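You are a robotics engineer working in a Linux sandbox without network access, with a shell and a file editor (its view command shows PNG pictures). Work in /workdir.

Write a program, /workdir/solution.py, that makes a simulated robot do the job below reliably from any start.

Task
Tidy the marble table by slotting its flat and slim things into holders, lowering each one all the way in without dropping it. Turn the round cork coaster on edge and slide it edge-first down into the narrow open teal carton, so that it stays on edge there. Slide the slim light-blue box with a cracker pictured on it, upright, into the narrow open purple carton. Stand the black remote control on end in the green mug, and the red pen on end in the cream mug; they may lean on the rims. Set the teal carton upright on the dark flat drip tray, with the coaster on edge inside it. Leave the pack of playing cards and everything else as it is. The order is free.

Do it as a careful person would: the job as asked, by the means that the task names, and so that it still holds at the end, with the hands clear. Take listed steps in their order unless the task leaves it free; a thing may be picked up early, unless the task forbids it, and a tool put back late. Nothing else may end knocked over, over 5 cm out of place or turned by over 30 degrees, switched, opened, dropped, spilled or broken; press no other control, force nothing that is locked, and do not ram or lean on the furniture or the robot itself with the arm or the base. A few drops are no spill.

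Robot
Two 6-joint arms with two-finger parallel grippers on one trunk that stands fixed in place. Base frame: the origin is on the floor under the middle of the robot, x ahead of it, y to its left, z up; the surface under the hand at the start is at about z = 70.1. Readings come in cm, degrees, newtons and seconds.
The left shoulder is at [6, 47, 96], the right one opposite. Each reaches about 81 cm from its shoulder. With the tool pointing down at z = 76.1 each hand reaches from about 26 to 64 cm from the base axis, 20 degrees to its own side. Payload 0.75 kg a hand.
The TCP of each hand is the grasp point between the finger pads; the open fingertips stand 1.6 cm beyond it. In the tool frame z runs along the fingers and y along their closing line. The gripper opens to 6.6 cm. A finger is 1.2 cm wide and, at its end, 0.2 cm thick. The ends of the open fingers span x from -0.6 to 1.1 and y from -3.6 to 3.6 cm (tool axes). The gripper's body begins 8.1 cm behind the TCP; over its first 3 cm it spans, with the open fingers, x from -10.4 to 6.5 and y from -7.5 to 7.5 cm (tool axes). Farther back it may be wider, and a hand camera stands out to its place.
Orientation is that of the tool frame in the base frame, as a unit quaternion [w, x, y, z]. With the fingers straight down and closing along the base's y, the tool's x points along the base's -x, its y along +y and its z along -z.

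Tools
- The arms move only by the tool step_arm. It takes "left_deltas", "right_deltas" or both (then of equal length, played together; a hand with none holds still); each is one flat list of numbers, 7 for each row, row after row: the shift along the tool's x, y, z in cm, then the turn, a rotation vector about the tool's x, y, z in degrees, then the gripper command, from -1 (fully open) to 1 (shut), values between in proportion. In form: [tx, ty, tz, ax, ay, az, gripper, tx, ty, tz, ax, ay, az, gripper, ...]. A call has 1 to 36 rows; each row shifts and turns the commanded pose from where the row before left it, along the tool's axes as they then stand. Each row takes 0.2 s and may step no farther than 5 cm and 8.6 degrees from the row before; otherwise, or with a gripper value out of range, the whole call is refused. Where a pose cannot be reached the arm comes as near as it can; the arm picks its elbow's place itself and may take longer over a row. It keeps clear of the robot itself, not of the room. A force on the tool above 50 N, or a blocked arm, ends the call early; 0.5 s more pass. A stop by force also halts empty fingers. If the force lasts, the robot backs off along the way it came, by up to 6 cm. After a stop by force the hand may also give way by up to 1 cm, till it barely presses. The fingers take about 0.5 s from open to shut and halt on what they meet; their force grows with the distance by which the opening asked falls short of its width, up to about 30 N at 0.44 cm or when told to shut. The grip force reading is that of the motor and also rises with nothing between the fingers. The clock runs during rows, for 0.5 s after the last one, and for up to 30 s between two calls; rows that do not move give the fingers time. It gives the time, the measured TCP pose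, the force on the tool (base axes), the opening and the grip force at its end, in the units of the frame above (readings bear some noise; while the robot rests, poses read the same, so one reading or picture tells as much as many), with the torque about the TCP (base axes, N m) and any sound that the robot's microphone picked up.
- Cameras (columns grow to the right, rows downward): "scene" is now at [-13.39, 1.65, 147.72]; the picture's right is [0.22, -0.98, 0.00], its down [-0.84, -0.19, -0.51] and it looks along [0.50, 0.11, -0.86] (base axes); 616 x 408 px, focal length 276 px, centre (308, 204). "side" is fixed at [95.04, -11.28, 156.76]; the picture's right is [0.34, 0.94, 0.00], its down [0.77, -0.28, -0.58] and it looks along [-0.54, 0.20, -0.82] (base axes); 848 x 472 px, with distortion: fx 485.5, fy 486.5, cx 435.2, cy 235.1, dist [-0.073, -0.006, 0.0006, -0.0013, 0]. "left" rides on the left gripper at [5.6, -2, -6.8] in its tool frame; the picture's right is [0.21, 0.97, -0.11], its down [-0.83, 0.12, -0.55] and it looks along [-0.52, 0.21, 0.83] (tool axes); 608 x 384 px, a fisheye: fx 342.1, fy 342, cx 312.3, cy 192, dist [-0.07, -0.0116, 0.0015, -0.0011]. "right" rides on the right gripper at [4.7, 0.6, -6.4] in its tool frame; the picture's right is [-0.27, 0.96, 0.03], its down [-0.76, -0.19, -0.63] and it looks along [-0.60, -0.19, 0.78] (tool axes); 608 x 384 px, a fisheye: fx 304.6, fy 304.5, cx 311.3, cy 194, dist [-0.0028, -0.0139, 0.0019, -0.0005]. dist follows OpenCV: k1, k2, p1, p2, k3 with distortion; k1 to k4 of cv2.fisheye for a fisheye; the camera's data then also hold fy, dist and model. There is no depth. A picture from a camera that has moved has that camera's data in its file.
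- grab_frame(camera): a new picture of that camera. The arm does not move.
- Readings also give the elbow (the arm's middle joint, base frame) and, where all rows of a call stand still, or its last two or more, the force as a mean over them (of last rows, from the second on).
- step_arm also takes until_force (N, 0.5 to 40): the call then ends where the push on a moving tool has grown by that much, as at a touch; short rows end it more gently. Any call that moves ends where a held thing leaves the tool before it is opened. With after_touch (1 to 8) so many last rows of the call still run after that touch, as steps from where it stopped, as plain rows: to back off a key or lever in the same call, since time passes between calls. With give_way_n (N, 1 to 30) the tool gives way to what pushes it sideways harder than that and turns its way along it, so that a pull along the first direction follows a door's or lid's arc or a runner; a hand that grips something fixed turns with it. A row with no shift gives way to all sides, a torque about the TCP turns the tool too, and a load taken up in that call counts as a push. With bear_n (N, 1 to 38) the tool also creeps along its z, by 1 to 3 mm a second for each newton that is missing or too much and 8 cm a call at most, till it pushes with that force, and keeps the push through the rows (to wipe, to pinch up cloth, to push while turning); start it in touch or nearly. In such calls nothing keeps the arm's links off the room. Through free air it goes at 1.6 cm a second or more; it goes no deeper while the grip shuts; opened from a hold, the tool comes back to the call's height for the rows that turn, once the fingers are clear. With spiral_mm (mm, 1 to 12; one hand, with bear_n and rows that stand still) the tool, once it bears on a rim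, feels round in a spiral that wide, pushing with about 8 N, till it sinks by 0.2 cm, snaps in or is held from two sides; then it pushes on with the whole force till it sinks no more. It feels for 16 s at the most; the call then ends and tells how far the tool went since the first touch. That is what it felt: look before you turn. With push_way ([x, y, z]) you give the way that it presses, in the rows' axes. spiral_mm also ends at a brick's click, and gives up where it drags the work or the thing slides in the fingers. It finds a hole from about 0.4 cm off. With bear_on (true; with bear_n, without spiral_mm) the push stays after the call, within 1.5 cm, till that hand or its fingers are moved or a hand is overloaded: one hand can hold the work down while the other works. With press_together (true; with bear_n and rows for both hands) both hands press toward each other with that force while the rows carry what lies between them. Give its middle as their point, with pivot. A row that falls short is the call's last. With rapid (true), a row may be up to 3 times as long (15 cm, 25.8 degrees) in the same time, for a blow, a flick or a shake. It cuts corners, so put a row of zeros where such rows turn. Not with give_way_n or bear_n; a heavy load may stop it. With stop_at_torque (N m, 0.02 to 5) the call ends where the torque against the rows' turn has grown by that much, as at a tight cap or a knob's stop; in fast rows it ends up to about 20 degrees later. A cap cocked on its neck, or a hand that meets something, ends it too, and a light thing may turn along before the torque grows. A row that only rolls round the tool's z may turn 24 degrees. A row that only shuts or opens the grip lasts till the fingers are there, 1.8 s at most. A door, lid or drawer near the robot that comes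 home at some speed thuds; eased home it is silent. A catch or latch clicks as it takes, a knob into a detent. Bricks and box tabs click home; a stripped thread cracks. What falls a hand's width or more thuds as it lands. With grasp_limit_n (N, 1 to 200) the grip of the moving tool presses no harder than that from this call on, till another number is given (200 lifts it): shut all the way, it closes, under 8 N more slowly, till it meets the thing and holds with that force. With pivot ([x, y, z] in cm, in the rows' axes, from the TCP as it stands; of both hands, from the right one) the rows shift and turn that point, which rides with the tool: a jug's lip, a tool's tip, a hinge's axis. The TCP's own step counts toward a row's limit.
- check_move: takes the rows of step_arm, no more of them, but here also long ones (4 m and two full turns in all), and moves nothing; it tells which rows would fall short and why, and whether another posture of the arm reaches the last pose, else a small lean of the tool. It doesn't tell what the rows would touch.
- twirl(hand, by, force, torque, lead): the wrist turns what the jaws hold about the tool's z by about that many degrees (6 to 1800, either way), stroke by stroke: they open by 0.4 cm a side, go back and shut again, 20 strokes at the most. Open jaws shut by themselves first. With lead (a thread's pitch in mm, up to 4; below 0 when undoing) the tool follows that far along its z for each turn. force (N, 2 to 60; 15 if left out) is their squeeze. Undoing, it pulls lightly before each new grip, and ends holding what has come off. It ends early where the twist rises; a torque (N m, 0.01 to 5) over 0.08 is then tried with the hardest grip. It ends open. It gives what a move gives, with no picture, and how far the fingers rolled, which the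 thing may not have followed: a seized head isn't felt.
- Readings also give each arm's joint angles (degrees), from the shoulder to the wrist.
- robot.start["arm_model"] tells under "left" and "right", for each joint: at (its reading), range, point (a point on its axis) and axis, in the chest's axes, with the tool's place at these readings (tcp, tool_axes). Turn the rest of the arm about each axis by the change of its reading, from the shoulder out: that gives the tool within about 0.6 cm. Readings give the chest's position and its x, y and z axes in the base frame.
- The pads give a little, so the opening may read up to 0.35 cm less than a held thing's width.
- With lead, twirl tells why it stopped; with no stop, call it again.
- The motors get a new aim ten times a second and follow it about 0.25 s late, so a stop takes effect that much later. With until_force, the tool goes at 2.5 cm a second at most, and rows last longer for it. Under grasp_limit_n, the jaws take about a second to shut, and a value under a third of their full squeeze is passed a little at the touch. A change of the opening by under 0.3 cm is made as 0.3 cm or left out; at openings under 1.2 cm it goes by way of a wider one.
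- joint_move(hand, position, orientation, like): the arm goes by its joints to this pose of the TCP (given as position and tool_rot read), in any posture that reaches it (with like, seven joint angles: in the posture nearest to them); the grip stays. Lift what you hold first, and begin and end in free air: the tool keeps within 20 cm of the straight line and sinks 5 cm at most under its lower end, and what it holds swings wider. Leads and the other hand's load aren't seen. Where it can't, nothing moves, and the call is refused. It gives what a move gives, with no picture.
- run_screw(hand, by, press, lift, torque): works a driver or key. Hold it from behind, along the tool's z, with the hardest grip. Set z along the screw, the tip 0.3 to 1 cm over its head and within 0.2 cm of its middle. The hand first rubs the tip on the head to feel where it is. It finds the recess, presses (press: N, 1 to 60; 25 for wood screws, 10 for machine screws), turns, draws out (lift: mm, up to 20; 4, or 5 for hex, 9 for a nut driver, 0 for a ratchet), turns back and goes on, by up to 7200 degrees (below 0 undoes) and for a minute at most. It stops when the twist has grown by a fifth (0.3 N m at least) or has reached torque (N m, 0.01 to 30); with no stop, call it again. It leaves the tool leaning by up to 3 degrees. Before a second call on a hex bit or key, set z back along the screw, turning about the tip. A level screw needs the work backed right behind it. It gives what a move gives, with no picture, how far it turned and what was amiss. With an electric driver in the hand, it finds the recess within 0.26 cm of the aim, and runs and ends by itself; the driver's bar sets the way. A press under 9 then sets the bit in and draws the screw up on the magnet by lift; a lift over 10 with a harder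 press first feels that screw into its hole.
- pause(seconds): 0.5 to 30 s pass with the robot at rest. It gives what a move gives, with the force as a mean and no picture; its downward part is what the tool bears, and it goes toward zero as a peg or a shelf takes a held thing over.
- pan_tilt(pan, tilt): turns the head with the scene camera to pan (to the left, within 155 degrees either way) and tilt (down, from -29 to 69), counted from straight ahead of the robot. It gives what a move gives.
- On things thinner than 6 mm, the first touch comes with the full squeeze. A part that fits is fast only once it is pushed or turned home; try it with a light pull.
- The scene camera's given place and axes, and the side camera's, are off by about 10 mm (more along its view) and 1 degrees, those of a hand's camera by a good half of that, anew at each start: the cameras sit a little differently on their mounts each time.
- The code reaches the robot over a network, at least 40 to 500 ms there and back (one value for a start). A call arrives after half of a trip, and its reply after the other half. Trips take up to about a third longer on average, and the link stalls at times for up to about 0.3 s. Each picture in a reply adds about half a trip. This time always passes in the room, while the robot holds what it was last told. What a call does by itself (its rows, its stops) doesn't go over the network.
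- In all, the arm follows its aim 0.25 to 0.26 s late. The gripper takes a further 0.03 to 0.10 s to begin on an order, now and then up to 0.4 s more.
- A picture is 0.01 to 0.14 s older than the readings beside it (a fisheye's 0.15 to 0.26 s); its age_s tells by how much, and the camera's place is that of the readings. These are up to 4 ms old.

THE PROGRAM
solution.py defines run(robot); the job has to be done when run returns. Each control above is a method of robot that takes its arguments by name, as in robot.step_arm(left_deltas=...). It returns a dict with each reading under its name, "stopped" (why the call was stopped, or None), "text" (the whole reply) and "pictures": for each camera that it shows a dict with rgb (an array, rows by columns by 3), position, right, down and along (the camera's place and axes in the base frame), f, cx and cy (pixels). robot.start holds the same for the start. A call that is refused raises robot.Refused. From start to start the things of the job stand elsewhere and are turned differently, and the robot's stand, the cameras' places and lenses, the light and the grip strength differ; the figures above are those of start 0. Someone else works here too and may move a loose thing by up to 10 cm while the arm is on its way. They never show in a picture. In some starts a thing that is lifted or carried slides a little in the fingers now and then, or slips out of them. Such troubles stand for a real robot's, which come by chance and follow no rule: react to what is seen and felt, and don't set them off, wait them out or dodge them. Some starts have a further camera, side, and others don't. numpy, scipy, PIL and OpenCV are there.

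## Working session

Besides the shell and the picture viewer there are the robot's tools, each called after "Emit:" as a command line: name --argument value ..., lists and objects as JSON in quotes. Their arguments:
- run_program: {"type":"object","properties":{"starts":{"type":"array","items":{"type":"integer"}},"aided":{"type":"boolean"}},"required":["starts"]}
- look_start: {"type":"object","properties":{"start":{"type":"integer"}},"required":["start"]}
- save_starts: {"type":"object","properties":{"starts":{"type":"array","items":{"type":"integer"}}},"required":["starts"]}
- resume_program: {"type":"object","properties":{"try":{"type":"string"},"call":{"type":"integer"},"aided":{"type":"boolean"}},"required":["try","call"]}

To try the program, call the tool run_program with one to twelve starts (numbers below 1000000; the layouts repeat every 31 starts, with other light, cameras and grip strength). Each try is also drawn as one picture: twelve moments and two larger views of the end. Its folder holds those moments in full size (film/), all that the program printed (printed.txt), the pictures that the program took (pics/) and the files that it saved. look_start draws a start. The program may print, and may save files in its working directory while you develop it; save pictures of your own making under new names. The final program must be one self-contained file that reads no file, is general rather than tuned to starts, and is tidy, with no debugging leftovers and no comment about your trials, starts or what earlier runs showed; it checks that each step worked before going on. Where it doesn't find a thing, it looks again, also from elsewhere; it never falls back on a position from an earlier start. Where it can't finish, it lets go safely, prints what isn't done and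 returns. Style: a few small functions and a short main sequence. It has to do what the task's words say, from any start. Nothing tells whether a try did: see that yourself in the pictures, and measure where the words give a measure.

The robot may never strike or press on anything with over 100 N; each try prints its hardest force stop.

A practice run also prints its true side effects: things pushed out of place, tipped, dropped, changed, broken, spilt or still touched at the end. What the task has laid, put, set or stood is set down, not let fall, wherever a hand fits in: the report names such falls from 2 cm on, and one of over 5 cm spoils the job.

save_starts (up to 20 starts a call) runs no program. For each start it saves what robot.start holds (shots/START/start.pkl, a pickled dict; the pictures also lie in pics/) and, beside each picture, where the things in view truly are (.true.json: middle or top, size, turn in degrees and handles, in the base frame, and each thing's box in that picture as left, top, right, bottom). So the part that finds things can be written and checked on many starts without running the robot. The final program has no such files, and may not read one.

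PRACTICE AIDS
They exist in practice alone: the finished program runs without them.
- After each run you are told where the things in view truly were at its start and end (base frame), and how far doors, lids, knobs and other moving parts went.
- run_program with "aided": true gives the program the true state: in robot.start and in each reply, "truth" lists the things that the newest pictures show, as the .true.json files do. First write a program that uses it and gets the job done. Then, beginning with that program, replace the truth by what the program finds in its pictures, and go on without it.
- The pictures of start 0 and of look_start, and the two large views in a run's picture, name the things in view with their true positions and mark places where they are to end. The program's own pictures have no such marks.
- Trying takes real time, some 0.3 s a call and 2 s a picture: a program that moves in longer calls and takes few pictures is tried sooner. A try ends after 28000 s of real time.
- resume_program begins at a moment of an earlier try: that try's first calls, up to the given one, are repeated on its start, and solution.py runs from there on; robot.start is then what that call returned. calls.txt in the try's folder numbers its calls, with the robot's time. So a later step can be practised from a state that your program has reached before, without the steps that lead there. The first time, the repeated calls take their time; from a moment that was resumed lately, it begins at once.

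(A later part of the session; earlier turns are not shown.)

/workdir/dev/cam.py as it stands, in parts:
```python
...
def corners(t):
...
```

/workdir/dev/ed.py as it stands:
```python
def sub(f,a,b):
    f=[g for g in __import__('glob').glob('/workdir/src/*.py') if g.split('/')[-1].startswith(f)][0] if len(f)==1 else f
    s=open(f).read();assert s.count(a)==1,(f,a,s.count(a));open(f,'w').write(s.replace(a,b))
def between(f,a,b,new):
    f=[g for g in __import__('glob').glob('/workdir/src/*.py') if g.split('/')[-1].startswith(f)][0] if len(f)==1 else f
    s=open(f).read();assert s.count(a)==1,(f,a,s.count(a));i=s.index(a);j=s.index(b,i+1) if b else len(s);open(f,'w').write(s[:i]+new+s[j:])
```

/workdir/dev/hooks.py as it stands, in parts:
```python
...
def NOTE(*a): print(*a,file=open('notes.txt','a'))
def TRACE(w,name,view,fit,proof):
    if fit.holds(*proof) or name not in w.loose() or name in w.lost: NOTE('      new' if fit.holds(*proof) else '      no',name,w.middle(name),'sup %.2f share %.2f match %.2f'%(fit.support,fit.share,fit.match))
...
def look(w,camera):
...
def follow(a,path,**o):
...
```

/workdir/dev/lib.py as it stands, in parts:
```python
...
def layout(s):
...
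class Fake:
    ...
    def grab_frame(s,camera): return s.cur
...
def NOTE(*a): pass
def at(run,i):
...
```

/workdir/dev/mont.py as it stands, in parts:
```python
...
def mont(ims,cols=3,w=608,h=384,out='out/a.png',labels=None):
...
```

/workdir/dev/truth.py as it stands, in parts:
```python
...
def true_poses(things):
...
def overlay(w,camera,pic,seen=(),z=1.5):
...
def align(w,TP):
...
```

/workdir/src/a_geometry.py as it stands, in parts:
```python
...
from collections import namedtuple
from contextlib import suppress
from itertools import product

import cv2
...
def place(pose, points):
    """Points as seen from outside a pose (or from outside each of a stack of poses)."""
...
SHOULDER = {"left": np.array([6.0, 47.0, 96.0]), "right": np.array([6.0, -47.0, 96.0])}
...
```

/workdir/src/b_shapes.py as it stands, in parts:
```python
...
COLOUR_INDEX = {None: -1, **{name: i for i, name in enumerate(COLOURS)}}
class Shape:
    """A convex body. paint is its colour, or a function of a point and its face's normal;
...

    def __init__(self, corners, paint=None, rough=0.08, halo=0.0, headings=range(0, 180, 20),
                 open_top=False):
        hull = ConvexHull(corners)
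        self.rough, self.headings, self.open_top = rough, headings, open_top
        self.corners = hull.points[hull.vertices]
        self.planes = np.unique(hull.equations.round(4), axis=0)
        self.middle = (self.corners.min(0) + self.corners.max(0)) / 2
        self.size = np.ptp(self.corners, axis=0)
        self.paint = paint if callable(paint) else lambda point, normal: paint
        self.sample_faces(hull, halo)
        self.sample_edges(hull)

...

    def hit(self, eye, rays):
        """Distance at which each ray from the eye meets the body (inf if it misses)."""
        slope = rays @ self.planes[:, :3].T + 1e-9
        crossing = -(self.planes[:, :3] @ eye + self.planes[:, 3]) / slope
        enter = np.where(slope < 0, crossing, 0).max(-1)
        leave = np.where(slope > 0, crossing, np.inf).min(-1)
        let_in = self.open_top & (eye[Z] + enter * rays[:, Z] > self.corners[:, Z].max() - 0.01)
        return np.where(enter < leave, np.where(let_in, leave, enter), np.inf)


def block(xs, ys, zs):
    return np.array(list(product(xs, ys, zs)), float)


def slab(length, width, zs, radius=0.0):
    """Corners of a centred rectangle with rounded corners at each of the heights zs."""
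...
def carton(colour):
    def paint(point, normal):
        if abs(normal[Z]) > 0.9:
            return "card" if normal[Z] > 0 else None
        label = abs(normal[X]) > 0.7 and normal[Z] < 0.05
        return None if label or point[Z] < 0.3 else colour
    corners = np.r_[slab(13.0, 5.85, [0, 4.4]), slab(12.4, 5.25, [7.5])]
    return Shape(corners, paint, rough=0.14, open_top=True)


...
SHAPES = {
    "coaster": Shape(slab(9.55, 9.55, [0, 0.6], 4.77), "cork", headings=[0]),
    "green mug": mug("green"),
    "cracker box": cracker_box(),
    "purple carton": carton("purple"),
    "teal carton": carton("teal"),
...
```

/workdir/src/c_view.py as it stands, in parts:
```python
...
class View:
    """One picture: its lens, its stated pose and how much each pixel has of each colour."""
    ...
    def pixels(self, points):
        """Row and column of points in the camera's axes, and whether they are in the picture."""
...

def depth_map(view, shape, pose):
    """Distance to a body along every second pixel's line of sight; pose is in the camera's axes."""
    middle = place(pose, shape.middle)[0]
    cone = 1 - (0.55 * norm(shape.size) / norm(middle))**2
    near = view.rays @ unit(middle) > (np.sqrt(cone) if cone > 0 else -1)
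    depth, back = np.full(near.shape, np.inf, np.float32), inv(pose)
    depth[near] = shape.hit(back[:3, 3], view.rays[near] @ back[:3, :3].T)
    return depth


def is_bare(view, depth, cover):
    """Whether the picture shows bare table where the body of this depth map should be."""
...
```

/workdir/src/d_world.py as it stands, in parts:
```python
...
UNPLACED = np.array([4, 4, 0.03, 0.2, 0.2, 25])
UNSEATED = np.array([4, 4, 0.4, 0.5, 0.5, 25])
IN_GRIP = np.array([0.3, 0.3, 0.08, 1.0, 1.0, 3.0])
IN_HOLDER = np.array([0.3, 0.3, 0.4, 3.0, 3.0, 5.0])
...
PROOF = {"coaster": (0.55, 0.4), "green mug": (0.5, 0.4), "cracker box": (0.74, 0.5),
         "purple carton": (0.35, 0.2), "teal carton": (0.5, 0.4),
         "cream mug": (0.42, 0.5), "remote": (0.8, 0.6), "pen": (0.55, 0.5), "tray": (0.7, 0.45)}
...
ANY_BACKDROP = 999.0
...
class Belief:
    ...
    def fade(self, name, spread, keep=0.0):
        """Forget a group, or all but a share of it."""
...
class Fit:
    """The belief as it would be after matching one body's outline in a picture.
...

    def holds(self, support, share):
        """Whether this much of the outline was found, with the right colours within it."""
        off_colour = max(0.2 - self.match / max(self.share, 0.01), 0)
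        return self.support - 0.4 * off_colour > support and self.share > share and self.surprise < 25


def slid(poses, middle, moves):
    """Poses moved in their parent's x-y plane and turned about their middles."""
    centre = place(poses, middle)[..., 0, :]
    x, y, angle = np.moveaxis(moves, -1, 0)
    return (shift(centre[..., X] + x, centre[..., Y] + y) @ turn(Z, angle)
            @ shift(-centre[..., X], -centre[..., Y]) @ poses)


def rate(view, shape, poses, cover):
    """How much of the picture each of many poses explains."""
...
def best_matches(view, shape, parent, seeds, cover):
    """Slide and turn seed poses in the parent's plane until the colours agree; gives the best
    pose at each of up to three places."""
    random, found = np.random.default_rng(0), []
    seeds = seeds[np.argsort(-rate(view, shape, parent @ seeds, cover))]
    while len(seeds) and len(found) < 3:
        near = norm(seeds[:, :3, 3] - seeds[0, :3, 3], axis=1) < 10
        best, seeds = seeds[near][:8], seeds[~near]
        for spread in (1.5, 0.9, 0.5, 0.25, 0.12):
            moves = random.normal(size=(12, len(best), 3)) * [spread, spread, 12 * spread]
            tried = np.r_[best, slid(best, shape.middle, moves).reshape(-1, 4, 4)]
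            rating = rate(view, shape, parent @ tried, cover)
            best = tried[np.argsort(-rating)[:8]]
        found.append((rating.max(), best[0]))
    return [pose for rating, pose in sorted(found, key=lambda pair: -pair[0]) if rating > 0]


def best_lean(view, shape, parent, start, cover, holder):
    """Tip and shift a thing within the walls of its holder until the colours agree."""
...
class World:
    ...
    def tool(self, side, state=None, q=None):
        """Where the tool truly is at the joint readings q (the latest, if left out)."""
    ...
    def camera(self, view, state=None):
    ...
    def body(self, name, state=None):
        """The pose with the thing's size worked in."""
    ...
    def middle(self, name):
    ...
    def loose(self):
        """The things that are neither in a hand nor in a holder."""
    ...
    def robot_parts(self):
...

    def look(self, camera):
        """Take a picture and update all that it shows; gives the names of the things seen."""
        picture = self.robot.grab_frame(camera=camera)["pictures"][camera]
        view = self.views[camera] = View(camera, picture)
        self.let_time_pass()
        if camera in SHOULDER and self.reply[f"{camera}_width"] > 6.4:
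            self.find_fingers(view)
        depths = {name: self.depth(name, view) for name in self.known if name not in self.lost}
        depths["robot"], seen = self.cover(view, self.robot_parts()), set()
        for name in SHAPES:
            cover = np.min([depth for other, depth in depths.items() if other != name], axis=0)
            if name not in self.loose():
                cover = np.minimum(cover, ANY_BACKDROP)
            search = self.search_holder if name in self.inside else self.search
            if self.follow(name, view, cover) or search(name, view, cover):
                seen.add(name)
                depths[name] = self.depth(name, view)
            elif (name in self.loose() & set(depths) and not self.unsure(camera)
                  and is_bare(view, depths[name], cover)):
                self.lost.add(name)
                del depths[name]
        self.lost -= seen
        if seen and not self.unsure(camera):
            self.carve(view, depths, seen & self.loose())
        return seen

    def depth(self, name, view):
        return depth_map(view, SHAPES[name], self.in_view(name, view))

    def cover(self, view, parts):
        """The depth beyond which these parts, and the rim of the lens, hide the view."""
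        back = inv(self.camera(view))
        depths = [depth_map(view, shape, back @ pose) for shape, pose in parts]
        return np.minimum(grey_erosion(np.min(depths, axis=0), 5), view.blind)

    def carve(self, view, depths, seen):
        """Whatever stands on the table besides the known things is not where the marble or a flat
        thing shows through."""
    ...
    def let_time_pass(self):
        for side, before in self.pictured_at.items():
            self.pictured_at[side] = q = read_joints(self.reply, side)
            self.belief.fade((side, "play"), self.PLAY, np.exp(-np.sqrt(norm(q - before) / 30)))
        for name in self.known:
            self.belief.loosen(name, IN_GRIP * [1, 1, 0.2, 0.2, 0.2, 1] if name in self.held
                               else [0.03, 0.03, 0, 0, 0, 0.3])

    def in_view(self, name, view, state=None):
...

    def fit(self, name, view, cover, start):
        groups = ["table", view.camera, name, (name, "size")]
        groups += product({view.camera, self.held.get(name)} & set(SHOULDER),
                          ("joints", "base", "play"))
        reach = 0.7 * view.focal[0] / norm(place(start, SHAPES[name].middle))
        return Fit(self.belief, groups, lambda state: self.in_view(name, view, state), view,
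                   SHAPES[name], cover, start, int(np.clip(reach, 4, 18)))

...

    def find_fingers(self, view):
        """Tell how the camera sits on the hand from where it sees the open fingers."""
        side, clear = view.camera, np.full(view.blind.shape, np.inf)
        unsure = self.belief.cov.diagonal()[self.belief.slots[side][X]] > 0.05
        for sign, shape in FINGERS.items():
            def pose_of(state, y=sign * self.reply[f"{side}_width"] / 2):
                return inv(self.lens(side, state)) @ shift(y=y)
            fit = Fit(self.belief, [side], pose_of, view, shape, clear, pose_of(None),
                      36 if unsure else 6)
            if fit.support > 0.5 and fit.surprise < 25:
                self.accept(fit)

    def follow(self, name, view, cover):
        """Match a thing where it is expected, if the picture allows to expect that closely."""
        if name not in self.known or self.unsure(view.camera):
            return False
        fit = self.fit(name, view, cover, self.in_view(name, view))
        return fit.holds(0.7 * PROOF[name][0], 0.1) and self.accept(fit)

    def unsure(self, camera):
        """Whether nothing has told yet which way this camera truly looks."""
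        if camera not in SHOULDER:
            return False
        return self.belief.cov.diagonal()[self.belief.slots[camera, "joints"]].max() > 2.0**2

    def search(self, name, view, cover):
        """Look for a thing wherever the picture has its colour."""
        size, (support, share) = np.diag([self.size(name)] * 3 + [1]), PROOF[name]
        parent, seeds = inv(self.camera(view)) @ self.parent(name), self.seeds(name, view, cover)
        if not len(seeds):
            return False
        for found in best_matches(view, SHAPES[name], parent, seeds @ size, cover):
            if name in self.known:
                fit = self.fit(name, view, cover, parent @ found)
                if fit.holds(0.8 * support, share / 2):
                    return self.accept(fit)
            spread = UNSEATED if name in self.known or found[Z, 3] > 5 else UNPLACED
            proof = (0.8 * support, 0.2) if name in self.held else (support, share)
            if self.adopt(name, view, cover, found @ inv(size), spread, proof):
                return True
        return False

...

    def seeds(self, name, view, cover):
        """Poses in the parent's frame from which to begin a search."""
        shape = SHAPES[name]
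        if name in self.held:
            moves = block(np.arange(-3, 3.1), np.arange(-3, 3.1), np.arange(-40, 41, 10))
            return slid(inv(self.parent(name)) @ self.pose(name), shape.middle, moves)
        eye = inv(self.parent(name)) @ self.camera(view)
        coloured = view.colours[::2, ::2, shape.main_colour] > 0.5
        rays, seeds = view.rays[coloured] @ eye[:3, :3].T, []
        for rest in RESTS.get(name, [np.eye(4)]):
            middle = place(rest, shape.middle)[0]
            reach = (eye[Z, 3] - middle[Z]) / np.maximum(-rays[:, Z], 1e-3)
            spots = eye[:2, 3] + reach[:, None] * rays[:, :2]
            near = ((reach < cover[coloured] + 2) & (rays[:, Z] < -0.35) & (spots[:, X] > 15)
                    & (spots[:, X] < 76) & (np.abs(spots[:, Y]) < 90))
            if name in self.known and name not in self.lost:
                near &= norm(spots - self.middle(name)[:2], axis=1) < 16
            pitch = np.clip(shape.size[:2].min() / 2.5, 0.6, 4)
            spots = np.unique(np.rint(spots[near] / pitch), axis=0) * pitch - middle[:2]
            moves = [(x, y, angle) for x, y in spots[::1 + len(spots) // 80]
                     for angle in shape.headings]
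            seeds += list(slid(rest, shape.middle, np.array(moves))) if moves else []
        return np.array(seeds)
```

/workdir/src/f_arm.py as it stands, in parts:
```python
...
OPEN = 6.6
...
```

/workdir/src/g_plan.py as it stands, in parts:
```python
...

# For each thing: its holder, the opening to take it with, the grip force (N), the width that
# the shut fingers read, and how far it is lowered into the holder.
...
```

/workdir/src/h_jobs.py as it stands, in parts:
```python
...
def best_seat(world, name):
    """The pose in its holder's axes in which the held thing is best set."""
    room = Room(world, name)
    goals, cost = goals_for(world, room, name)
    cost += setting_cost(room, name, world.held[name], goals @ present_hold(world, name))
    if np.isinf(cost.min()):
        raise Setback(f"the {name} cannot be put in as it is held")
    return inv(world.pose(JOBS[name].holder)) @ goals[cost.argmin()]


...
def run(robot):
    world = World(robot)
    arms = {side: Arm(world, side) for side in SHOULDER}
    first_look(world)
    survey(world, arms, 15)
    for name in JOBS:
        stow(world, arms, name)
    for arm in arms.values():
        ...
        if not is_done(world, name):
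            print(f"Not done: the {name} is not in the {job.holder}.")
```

View /workdir/out/a.png

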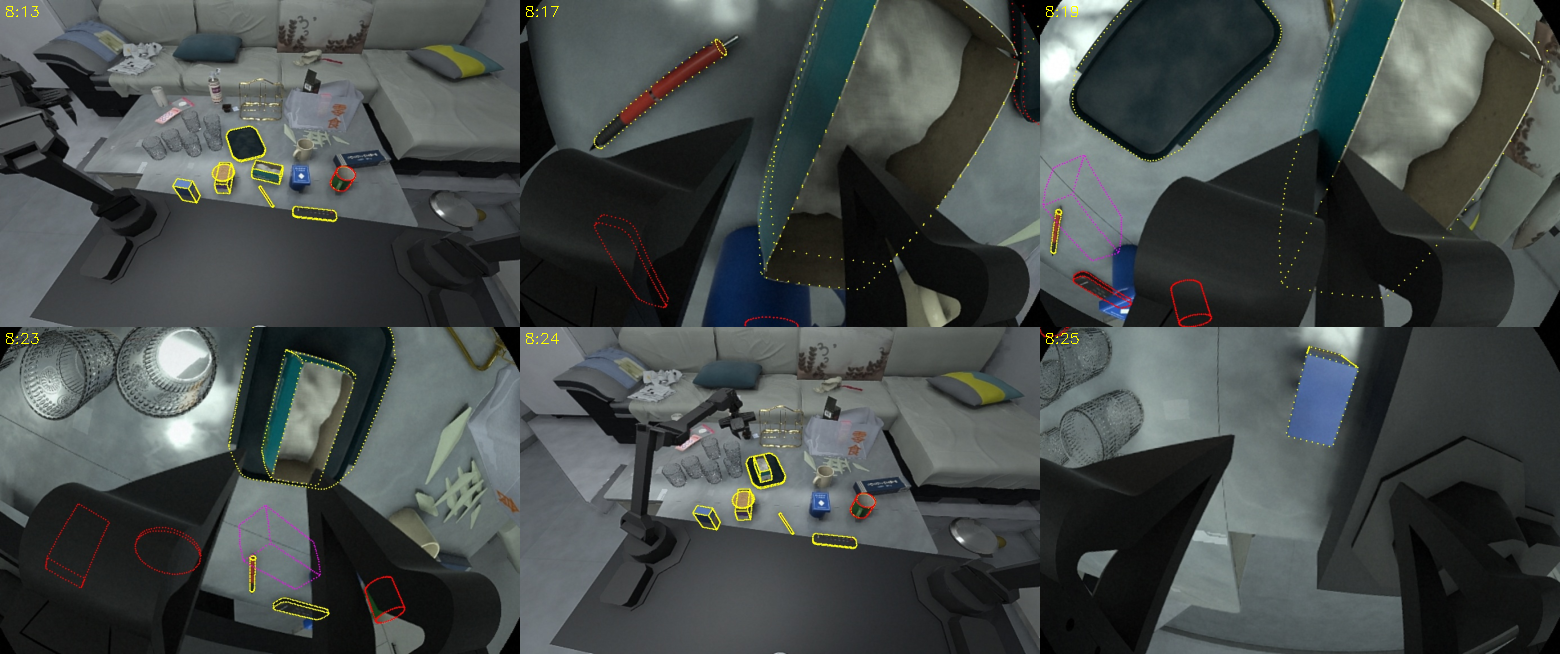

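```bash
cd /workdir && export OMP_NUM_THREADS=1 && python3 - <<'E'
exec(open('dev/ed.py').read())
between('b','    def hit(','\n\ndef block','''    def hit(self, eye, rays, open_top=False):
        """Distance at which each ray from the eye meets the body (inf if it misses)."""
        slope = rays @ self.planes[:, :3].T + 1e-9
        crossing = -(self.planes[:, :3] @ eye + self.planes[:, 3]) / slope
        enter = np.where(slope < 0, crossing, 0).max(-1)
        leave = np.where(slope > 0, crossing, np.inf).min(-1)
        let_in = open_top & (eye[Z] + enter * rays[:, Z] > self.corners[:, Z].max() - 0.01)
        return np.where(enter < leave, np.where(let_in, leave, enter), np.inf)
''')
sub('b','''headings=range(0, 180, 20),
                 open_top=False):
        hull = ConvexHull(corners)
        self.rough, self.headings, self.open_top = rough, headings, open_top
''','''headings=range(0, 180, 20)):
        hull = ConvexHull(corners)
        self.rough, self.headings = rough, headings
''')
sub('b','''    corners = np.r_[slab(13.0, 5.85, [0, 4.4]), slab(12.4, 5.25, [7.5])]
    return Shape(corners, paint, rough=0.14, open_top=True)''','''    return Shape(np.r_[slab(13.0, 5.85, [0, 4.4]), slab(12.4, 5.25, [7.5])], paint, rough=0.14)''')
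sub('b',', open_top=True)',')')
sub('c','def depth_map(view, shape, pose):','def depth_map(view, shape, pose, open_top=False):')
sub('c','@ back[:3, :3].T)','@ back[:3, :3].T, open_top)')
E
grep -A12 "pic 14 " runs/013_start0/notes.txt; grep -B1 -A1 "pic 2[0-3] " runs/013_start0/notes.txt;  for s in 0 2 3 4 8 11; do python3 - <<E
import re
L=open('/workdir/runs/013_start$s/notes.txt').read().split('\n')
for i,l in enumerate(L):
    m=re.match(r'  pic (\d+) (l|r).*?\[(.*?)\]',l)
    if m:
        v=[float(x) for x in m[3].split()]
        if max(map(abs,v[3:]))>0.7: print($s,m[1],v,[x for x in L[:i] if 'move' in x][-1:][0][14:70] if int(m[1])>2 else '') if int(m[1])>12 else 0
E
done
```

```text
  pic 14 left 97.7 coas gree purp teal remo   [-0.   0.1  0.  -0.3 -0.   0.2]
         move l 1 to [-60.  25.  92.  30.  47. 117.] miss [-0.05  0.05 -0.  ] w 3.6
         move l 4 to [-60.  30.  95.  34.  41. 111.] miss [-0.08  0.01  0.04] w 3.6
  pic 15 left 101.4 gree teal remo   [-0.1  0.1  0.  -0.1 -0.1 -0.1]
confirm teal carton [ 0.  -0.   0.  -0.   0.   0.1] [-1.8 -0.1  3.6  0.4  0.2  0.4]
         move l 4 to [-60.  34.  96.  39.  37. 106.] miss [ 0.1  -0.01  0.07] w 3.6
      new teal carton [40.5   9.62 73.67] sup 0.62 share 0.73 match -0.03
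  pic 16 left 103.8 gree teal   [-0.6 -0.6  0.4  1.3 -0.8  0.7]
! SETBACK pick the teal carton or the load has shifted
         move l 13 to [-60.  25.  92.  30.  46. 116.] miss [-0.1   0.12 -0.25] w 3.6
PLAN teal carton left 1.1 False False
> pick teal carton
         move l 3 to [-57.  19.  93.  34.  51. 123.] miss [0.04 0.11 0.06] w 3.6
         move l 4 to [-60.  30.  95.  35.  41. 110.] miss [-0.14 -0.06 -0.09] w 3.6
  pic 20 left 118.4 gree teal remo   [-0.  -0.1 -0.   0.1 -0.   0.1]
confirm teal carton [ 0.   0.   0.1 -0.1  0.   0.1] [-1.8  0.   3.5 -0.1  0.4  0.3]
         move l 4 to [-59.  35.  96.  39.  36. 105.] miss [-0.09 -0.05 -0.1 ] w 3.6
  pic 21 left 120.8 teal remo   [-0.2 -0.   0.1 -0.1 -0.2  0.1]
confirm teal carton [-0.   0.  -0.  -0.1 -0.   0.1] [ 0.3 -0.  -0.2  0.1  0.1 -0. ]
--
         move l 8 to [-60.  40.  96.  46.  32.  98.] miss [ 0.15 -0.09  0.08] w 3.6
  pic 22 left 127.2 teal remo   [-0.1  0.   0.1 -0.1 -0.1 -0.2]
confirm teal carton [ 0.   0.  -0.1 -0.1  0.   0.1] [-0.1 -0.1 -0.2  0.4 -0.2  0.2]
--
         move l 17 to [-60.  25.  92.  31.  46. 116.] miss [ 0.13  0.33 -0.31] w 0.47
  pic 23 left 136.8 gree purp teal* remo   [ 0.3  0.  -0.1 -0.1  0.4  0.1] T:teal [-1.2   0.01 -0.14] tilt 0 z82.8
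> slot_in teal carton
0 16 [-0.6, -0.6, 0.4, 1.3, -0.8, 0.7] l 4 to [-60.  34.  96.  39.  37. 106.] miss [ 0.1  -0.01
0 17 [0.6, 0.3, -0.5, -1.0, 0.9, -0.7] l 3 to [-57.  19.  93.  34.  51. 123.] miss [0.04 0.11 0
2 52 [-0.3, -0.2, -0.1, 0.7, -0.5, -0.8] r 8 to [  -7.   20.  117.   70.   94. -137.] miss [-0.16
3 43 [-0.1, 0.2, 0.4, 1.0, -0.2, 0.1] l 2 to [-30.  19.  86.  -2.  71. 150.] miss [-0.11 -0.07
11 57 [0.2, -0.0, 0.0, 0.2, 0.1, -0.8] r 51 to [ -9.  -0. 139.  99.  65.  40.] miss [-0.24 -0.2
```

```bash
cd /workdir && export OMP_NUM_THREADS=1 && python3 - <<'E'
exec(open('dev/lib.py').read())
ims=[]
for i in (16,21):
    w,c=at('013_start0',i);p=w.robot.cur['pictures'][c];print(p.get('age_s'),w.reply['left_position'],p['position'])
    ims.append(overlay(w,c,p))
    v=View(c,p);ims.append(cv2.cvtColor((v.colours[...,COLOUR_INDEX['card']]*255).astype(np.uint8),cv2.COLOR_GRAY2BGR))
mont(ims,2,760,480)
E
```

```text
0.209 [38.31, 6.58, 80.99] [40.18  7.85 89.69]
0.199 [38.32, 6.63, 80.43] [40.21  8.   89.09]
```

View /workdir/out/a.png

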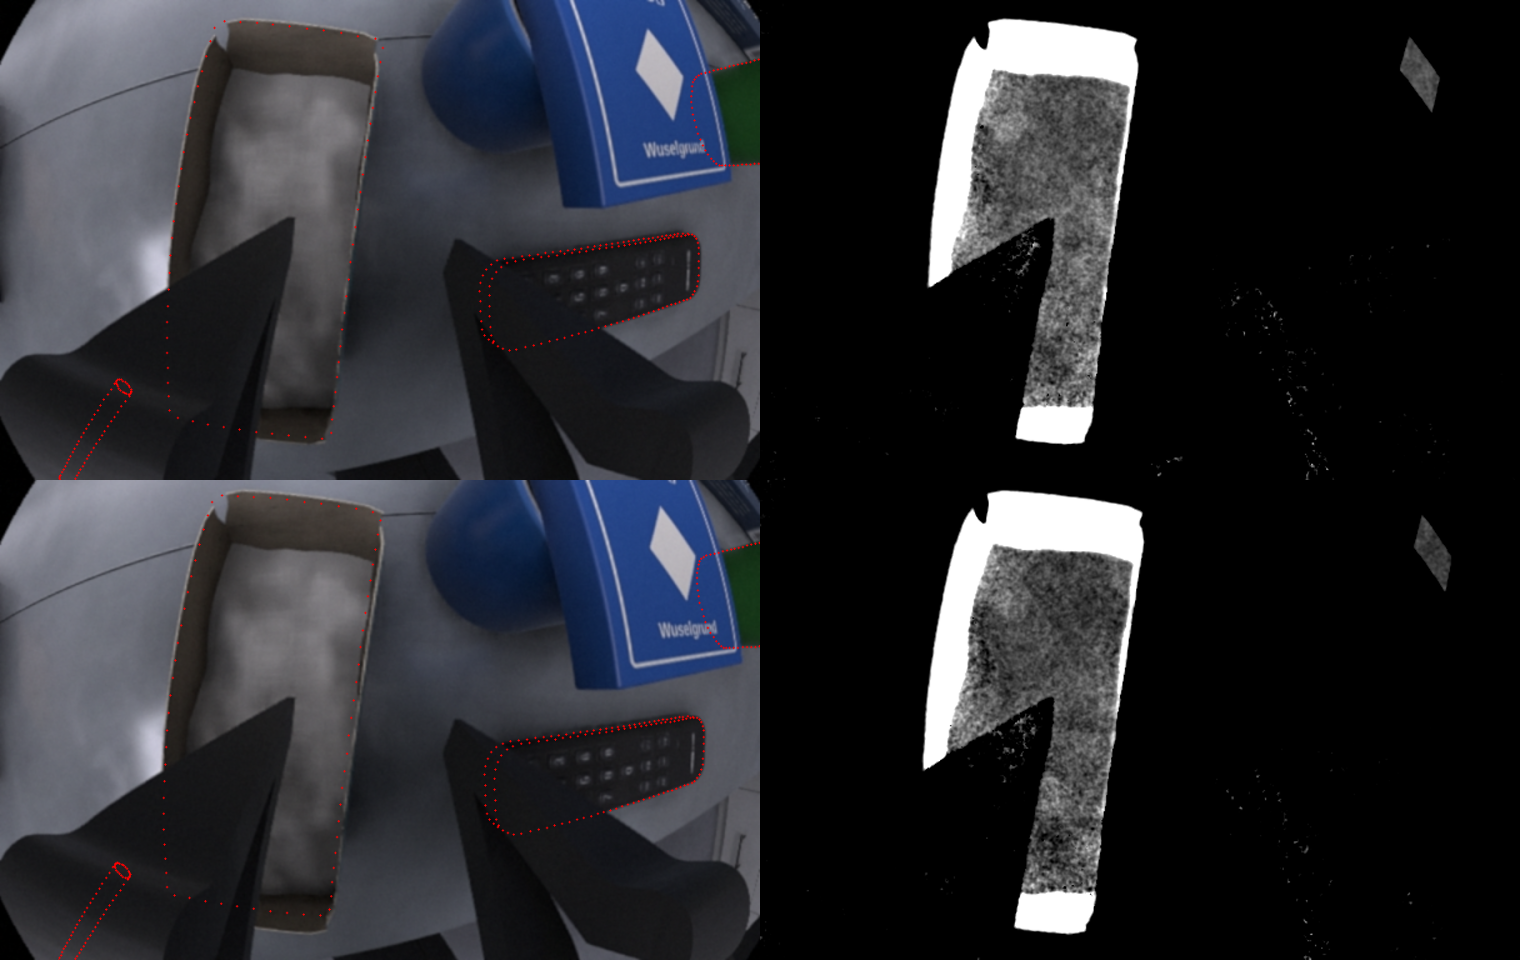

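```bash
cd /workdir && export OMP_NUM_THREADS=1 && python3 - <<'E'
exec(open('dev/ed.py').read())
between('d','    def look(self, camera):','    def cover(','''    def look(self, camera):
        """Take a picture and update all that it shows; gives the names of the things seen."""
        picture = self.robot.grab_frame(camera=camera)["pictures"][camera]
        view = self.views[camera] = View(camera, picture)
        self.let_time_pass()
        if camera in SHOULDER and self.reply[f"{camera}_width"] > 6.4:
            self.find_fingers(view)
        depths = {name: self.depth(name, view) for name in self.known if name not in self.lost}
        depths["robot"], seen = self.cover(view, self.robot_parts()), set()
        for name in sorted(SHAPES, key=lambda name: -self.plainness(name, view, depths)):
            cover = self.hiding(name, view, depths)
            if self.track(name, view, cover):
                seen.add(name)
                self.lost.discard(name)
                depths[name] = self.depth(name, view)
            elif (name in self.loose() & set(depths) and not self.unsure(camera)
                  and is_bare(view, depths[name], cover)):
                self.lost.add(name)
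                del depths[name]
        if seen and not self.unsure(camera):
            self.carve(view, depths, seen & self.loose())
        return seen

    def depth(self, name, view, open_top=False):
        return depth_map(view, SHAPES[name], self.in_view(name, view), open_top)

    def hiding(self, name, view, depths):
        """The depth of all that may hide a thing. Anything may lie behind one that is in a hand
        or a holder, and it shows through its holder's opening."""
        others = {other: depth for other, depth in depths.items() if other != name}
        if name in self.loose():
            return np.min(list(others.values()), axis=0)
        if HOLDER[name] in others:
            others[HOLDER[name]] = self.depth(HOLDER[name], view, open_top=True)
        return np.min(list(others.values()), axis=0).clip(max=ANY_BACKDROP)

''')
between('d','    def fit(self, name','    def find_fingers','''    def fit(self, name, view, cover, start=None):
        """Match a thing's outline, beginning where it is expected or at the pose start."""
        start = self.in_view(name, view) if start is None else start
        groups = ["table", view.camera, name, (name, "size")]
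        groups += [self.inside[name]] if name in self.inside else []
        groups += product({view.camera, self.held.get(name)} & set(SHOULDER),
                          ("joints", "base", "play"))
        reach = 0.7 * view.focal[0] / norm(place(start, SHAPES[name].middle))
        return Fit(self.belief, groups, lambda state: self.in_view(name, view, state), view,
                   SHAPES[name], cover, start, int(np.clip(reach, 4, 18)))

    def fit_anew(self, name, view, cover, pose):
        """Match a thing's outline as if it had been moved to this pose in its parent's frame."""
        moved = copy(self)
        moved.known, moved.belief = {**self.known, name: pose}, deepcopy(self.belief)
        moved.belief.fade(name, IN_GRIP if name in self.held else IN_HOLDER if name in self.inside
                          else UNSEATED if name in self.known or pose[Z, 3] > 5 else UNPLACED)
        return moved.fit(name, view, cover)

    def accept(self, fit):
        self.belief.mean, self.belief.cov = fit.mean, fit.cov

''')
between('d','    def follow(self, name','    def unsure(','')
between('d','    def search(self','    def seeds(','''    def plainness(self, name, view, depths):
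        """How well a thing shows where it is expected; the plainest are matched first."""
        if name not in depths or self.unsure(view.camera):
            return 0
        fit = self.fit(name, view, self.hiding(name, view, depths))
        return fit.merit() if fit.holds(0.5, 0.2) else 0

    def track(self, name, view, cover):
        """Match a thing where it is expected, unless it shows clearly better somewhere else."""
        support, share = PROOF[name] if name in self.loose() else (0.5, 0.15)
        options, standard = [], 0
        if name in self.known and not self.unsure(view.camera):
            fit = self.fit(name, view, cover)
            standard = fit.merit()
            if fit.holds(0.7 * support, 0.1):
                options.append((standard, fit, self.known[name]))
        for pose in self.search(name, view, cover) if standard < 0.7 else []:
            if name in self.known and not options:
                start = self.in_view(name, view) @ inv(self.pose(name)) @ self.parent(name) @ pose
                fit = self.fit(name, view, cover, start)
                if fit.holds(0.8 * support, share / 2):
                    options.append((fit.merit(), fit, self.known[name]))
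            fit = self.fit_anew(name, view, cover, pose)
            TRACE(self, name, view, fit, (support, share), pose, standard)
            if fit.holds(support, share):
                options.append((fit.merit() - 0.2, fit, pose))
        if options:
            _, fit, self.known[name] = max(options, key=lambda option: option[0])
            self.accept(fit)
        return bool(options)

    def search(self, name, view, cover):
        """Poses in its parent's frame in which a thing agrees with the picture's colours."""
        shape, size = SHAPES[name], np.diag([self.size(name)] * 3 + [1])
        parent = inv(self.camera(view)) @ self.parent(name)
        if name in self.inside:
            holder = SHAPES[self.inside[name]]
            if self.inside[name] in self.lost or not view.pixels(place(parent, holder.middle))[2][0]:
                return []
            return [best_lean(view, shape, parent, self.known[name] @ size, cover, holder) @ inv(size)]
        seeds = self.seeds(name, view, cover)
        return [pose @ inv(size) for pose in best_matches(view, shape, parent, seeds @ size, cover)]

''')
sub('d','return np.array(seeds)','return np.reshape(seeds, (-1, 4, 4))')
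sub('d','''    random, found = np.random.default_rng(0), []
    seeds = seeds[np.argsort(-rate(view, shape, parent @ seeds, cover))]
''','''    random, found = np.random.default_rng(0), []
    if len(seeds):
        seeds = seeds[np.argsort(-rate(view, shape, parent @ seeds, cover))]
''')
between('d','    def holds(','\n\ndef slid','''    def merit(self):
        """The share of the outline that was found, less something for wrong colours within it."""
        return self.support - 0.4 * max(0.2 - self.match / max(self.share, 0.01), 0)

    def holds(self, support, share):
        return self.merit() > support and self.share > share and self.surprise < 40 * self.support**2
''')
sub('d','RESTS =','''HOLDER = {"teal carton": "tray", "coaster": "teal carton", "cracker box": "purple carton",
          "remote": "green mug", "pen": "cream mug"}
RESTS =''')
sub('d','IN_GRIP * [1, 1, 0.2, 0.2, 0.2, 1] if name in self.held\n                               else','IN_GRIP / 4 if name in self.held else')
sub('a','from contextlib import suppress\n','from contextlib import suppress\nfrom copy import copy, deepcopy\n')
between('g','# For each thing: its holder','Plan = ','''# For each thing: the opening to take it with, the grip force (N), the width that the shut
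# fingers read, and how far it is lowered into its holder.
Job = namedtuple("Job", "opening force width depth")
JOBS = {
    "teal carton": Job(3.6, 10, 0.25, 2.5),
    "coaster": Job(4.0, 25, 0.5, 7.2),
    "cracker box": Job(OPEN, 9, 3.75, 7.2),
    "remote": Job(OPEN, 30, 4.5, 8.8),
    "pen": Job(3.6, 20, 0.9, 8.8),
}
''')
for f in ('src/g_plan.py','src/h_jobs.py'):
    s=open(f).read().replace('JOBS[name].holder','HOLDER[name]').replace('job.holder','HOLDER[name]');open(f,'w').write(s)
between('dev/hooks.py','def TRACE','_init=','''def TRACE(w,name,view,fit,proof,pose,std):
    ok=fit.holds(*proof) and fit.merit()-.2>std*(std>.7*proof[0])
    if ok or name in w.lost or name in w.held and view.camera!='scene': NOTE('      new' if ok else '      no',name,(place(w.parent(name)@pose,SHAPES[name].middle)[0]-(w.middle(name) if name in w.known else 0)).round(1),'was %.2f sup %.2f share %.2f match %.2f'%(std,fit.support,fit.share,fit.match))
''')
E
cat > dev/r1.py <<'E'
# replay a run's pictures with the present code, one at a time from the logged state; report held errors and "new" events
exec(open('/workdir/dev/lib.py').read())
TN={'remote':'remote control','teal carton':'peppermint tea box','purple carton':'berry tea box','tray':'drip tray'}
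for run in sys.argv[1:]:
    n=len(glob.glob(f'runs/{run}/l*.pkl'));s=int(run.split('start')[1]);G=None
    for i in range(14,n):
        w,c=at(run,i);tr=w.robot.cur['truth']
        if G is None: G=align(w,true_poses(layout(s)))
        before={k:w.middle(k) for k in w.known};K=dict(w.known);t=time.time();seen=w.look(c);o=[]
        for k in w.known:
            if k in K and K[k] is not w.known[k] and k not in w.inside: o.append(f'NEW {k} {(w.middle(k)-before[k]).round(1)}')
        for k in w.held:
            for t in tr or []:
                if t['name']==TN.get(k,k):
                    m=place(G@w.body(k),SHAPES[k].middle*[0,0,1])[0];e=w.tool(w.held[k])[:3,:3].T@(t['centre']-m)
                    if norm(e)>.6 or k not in seen and c!='scene': o.append(f'{k} err {e.round(1)} {"" if k in seen else "unseen"}')
        if o: print(run,i,c,*o)
E
time python3 dev/r1.py 013_start0 013_start2 013_start3 013_start4 013_start8 013_start11
```

```text
013_start0 16 left NEW green mug [ 1.1 -5.  -0. ]
013_start0 23 left teal carton err [-0.8  0.  -0.2] 
013_start0 25 left teal carton err [-0.6  0.2 -0.2] 
013_start0 26 left teal carton err [-0.6  0.1 -0.3] 
013_start0 27 left teal carton err [-0.6  0.1 -0.2] 
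013_start0 50 left NEW green mug [-0.6 -6.3  0.1]
013_start0 51 right NEW green mug [ 0.2 -0.   0.2]
013_start0 56 right remote err [ 0.3 -0.2 -0.6] 
013_start0 57 right remote err [ 0.3 -0.3 -0.6] 
013_start0 58 right remote err [ 0.4 -0.3 -0.7] 
013_start0 59 right remote err [ 0.4 -0.4 -0.6] 
013_start0 65 left pen err [ 0.8 -0.1  0.2] 
013_start0 72 right pen err [-0.3 -0.5  0.4] 
013_start0 74 right pen err [ 0.3  0.5 -0.2] 
013_start0 75 scene pen err [ 0.3  0.5 -0.2] unseen
013_start0 76 right pen err [ 0.4  0.6 -0.2] 
013_start0 77 scene pen err [ 0.3  0.7 -0.2] unseen
013_start0 78 right pen err [ 0.4  0.6 -0.3] 
013_start0 79 scene pen err [ 0.4  0.6 -0.3] unseen
013_start2 50 right remote err [0.6 0.3 0.4] unseen
013_start2 51 right remote err [0.8 0.9 0.6] unseen
013_start2 52 right remote err [0.7 1.1 0.5] unseen
013_start2 53 scene remote err [0.8 1.4 0.9] 
013_start2 54 right remote err [0.7 1.  0.6] unseen
013_start2 55 scene remote err [0.1 1.2 0.7] 
013_start2 56 right remote err [0.2 1.2 0.7] 
013_start2 57 scene remote err [-0.1  1.2  0.7] 
013_start2 58 right remote err [-0.1  1.1  0.8] 
013_start2 59 scene remote err [0.2 1.  0.5] 
013_start2 67 right NEW pen [ 1.1  0.6 -1.4] pen err [0.6 0.  1.4] 
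013_start2 68 right pen err [-0.8 -1.1  1.8] 
013_start2 69 scene pen err [-0.7 -1.   1.7] unseen
013_start2 70 right pen err [-0.4 -1.1  1.4] 
013_start2 71 scene pen err [-0.3 -1.   1.3] unseen
013_start2 72 right pen err [-0.5 -1.   0.9] 
013_start2 73 scene pen err [-0.6 -0.8  0.8] unseen
013_start2 74 scene NEW cream mug [17.6 22.1  0.1] pen err [-0.4 -0.9  0.9] unseen
013_start2 75 right pen err [-0.6 -0.3  0.4] 
013_start3 19 left NEW cream mug [10.5 17.2  0.4]
013_start3 61 right NEW cream mug [ 0.1 -0.4  0.8]
013_start4 15 left NEW pen [-0.1  0.7 -0.5]
013_start4 18 left teal carton err [-0.2  0.1 -0.1] unseen
013_start4 19 left NEW tray [ 0.8 -0.1  0. ]
013_start4 22 left teal carton err [-0.1  0.1  0.1] unseen
013_start4 34 left coaster err [ 0.1  0.  -0.2] unseen
013_start4 64 left pen err [-0.4  0.2  0.9] unseen
013_start4 65 left pen err [-0.3  0.1  0.4] unseen
013_start4 66 left pen err [-0.3  0.2  0.6] unseen
013_start4 68 left pen err [-0.1  0.3  0.1] unseen
013_start4 70 left pen err [0. 0. 0.] unseen
013_start8 24 scene NEW purple carton [-6.1 17.1 -0.3]
013_start8 29 left cracker box err [ 0.6 -0.1 -0.4] 
013_start8 31 left cracker box err [ 0.5 -0.1 -0.5] 
013_start8 32 left cracker box err [ 0.5 -0.1 -0.4] 
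013_start8 33 left cracker box err [ 0.6 -0.2 -5.8] unseen
013_start8 34 scene cracker box err [ 0.6 -0.2 -5.8] unseen
013_start8 40 scene NEW purple carton [-0.2  0.2 -0.5]
013_start8 41 scene NEW purple carton [ 0.5  0.5 -0.5]
013_start8 43 scene NEW purple carton [ 0.5  0.6 -0.5]
013_start8 45 scene NEW purple carton [-0.3  0.2 -0.5]
013_start8 47 scene NEW purple carton [ 0.3  1.4 -0.5]
013_start8 52 scene NEW purple carton [ 0.5  0.5 -0.4]
013_start8 54 scene NEW purple carton [-0.2  0.2 -0.5]
013_start8 57 scene NEW purple carton [ 0.5  0.5 -0.4]
013_start8 59 scene NEW purple carton [ 0.   0.4 -0.5]
013_start8 61 scene NEW purple carton [ 0.5  0.5 -0.4]
013_start8 62 scene NEW purple carton [ 0.5  0.6 -0.4]
013_start8 66 scene NEW purple carton [ 0.5  0.5 -0.4]
013_start8 68 scene NEW purple carton [ 0.5  1.  -0.4]
013_start8 71 scene NEW purple carton [-0.2  0.2 -0.4]
013_start8 73 scene NEW purple carton [ 0.5  0.6 -0.4]
013_start8 75 scene NEW purple carton [ 0.5  0.5 -0.4]
013_start8 76 scene NEW purple carton [ 0.2  0.5 -0.4]
013_start8 78 scene NEW purple carton [ 0.1  0.8 -0.4]
013_start8 80 scene NEW purple carton [ 0.6  0.5 -0.4]
013_start8 87 scene NEW purple carton [ 0.5  0.5 -0.4]
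013_start8 88 right remote err [-0.2  0.5  0.8] unseen
013_start8 89 right remote err [-0.4  0.3  0.6] 
013_start8 90 right remote err [-0.5  0.4  0.4] 
013_start8 91 scene NEW purple carton [ 0.5  0.4 -0.4] remote err [-0.1  0.4  0.6] unseen
013_start8 92 right remote err [-0.3  0.5  0.5] 
013_start8 93 scene NEW purple carton [ 0.6  0.5 -0.4] remote err [-0.   0.4  0.7] unseen
013_start8 95 scene NEW purple carton [ 0.5  0.4 -0.4] remote err [-0.   0.4  0.6] unseen
013_start8 103 scene NEW purple carton [ 0.5  0.6 -0.5]
013_start8 104 right NEW cream mug [15.3 17.4 -0.3]
013_start8 109 scene NEW purple carton [ 0.7  0.5 -0.5]
013_start11 25 left NEW purple carton [ 1.5  2.8 -0. ]
013_start11 27 left NEW purple carton [-3.9 -0.2 -0. ]
013_start11 51 left NEW remote [ 4.4 -0.4  0. ]
013_start11 57 right remote err [-0.2 -0.4 -0.4] 
013_start11 67 left pen err [0.6 0.2 0.3] 
013_start11 70 left pen err [-0.3  0.4  0.5] 
real	3m29.903s
user	3m27.427s
sys	0m1.844s
```

```bash
cd /workdir && export OMP_NUM_THREADS=1 && cat > dev/rv.py <<'E'
# re-run looks offline and show overlays: rv.py cols run:idx,...
exec(open('/workdir/dev/lib.py').read())
def TRACE(w,name,view,fit,proof,pose,std):
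    ok=fit.holds(*proof)
    if ok or name in w.held: print('   ','ok' if ok else 'no',name,(place(w.parent(name)@pose,SHAPES[name].middle)[0]-(w.middle(name) if name in w.known else 0)).round(1),'was %.2f sup %.2f share %.2f match %.2f sur %.1f'%(std,fit.support,fit.share,fit.match,fit.surprise))
cols=int(sys.argv[1]);ims=[];lab=[]
for a in sys.argv[2:]:
    r,idx=a.split(':')
    for i in eval('['+idx+']'):
        w,c=at(r,i);print(r,i,c);seen=w.look(c);ims.append(overlay(w,c,w.robot.cur['pictures'][c],seen));lab.append(r.split('start')[1]+':'+str(i))
w=min(900,1560//cols);mont(ims,cols,w,int(w*.63),labels=lab)
E
python3 dev/rv.py 3 013_start0:16,50 013_start11:25,27 013_start2:49,50,67 013_start4:64,18 013_start8:88 013_start4:34 013_start0:23
```

```text
013_start0 16 left
    ok green mug [ 1.2 -5.1 -0. ] was 0.30 sup 0.55 share 0.42 match 0.41 sur 0.1
013_start0 50 left
    ok purple carton [ 1.9  0.2 -0.2] was 0.64 sup 0.52 share 0.36 match 0.10 sur 0.2
    ok green mug [-0.5 -5.7  0. ] was 0.28 sup 0.57 share 0.51 match 0.37 sur 0.1
013_start11 25 left
    ok purple carton [1.9 1.2 0.1] was 0.38 sup 0.62 share 0.35 match 0.33 sur 0.6
013_start11 27 left
    ok purple carton [-3.9 -0.4  0.1] was 0.27 sup 0.56 share 0.32 match 0.14 sur 0.3
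013_start2 49 scene
    ok purple carton [-0.3 -0.2 -0. ] was 0.59 sup 0.66 share 0.57 match 0.35 sur 0.0
    ok purple carton [ 3.2  0.7 -0. ] was 0.59 sup 0.66 share 0.64 match 0.23 sur 0.7
013_start2 50 right
    no remote [ 0.3 -1.6  3.4] was 0.25 sup 0.14 share 0.68 match 0.38 sur 0.1
013_start2 67 right
    ok pen [ 1.1  0.7 -1.2] was 0.33 sup 0.53 share 0.57 match 0.38 sur 0.4
013_start4 64 left
    no pen [ 0.6 -3.8  2.1] was -0.08 sup 0.00 share 0.00 match 0.00 sur 0.0
013_start4 18 left
    no teal carton [0.1 0.3 0.8] was 0.40 sup 0.00 share 0.00 match 0.00 sur 0.0
013_start8 88 right
    no remote [0.3 1.2 3. ] was 0.30 sup 0.00 share 0.00 match 0.00 sur 0.0
013_start4 34 left
    no coaster [-0.5  1.9 -1.5] was 0.28 sup 0.44 share 0.38 match 0.37 sur 3.5
013_start0 23 left
```

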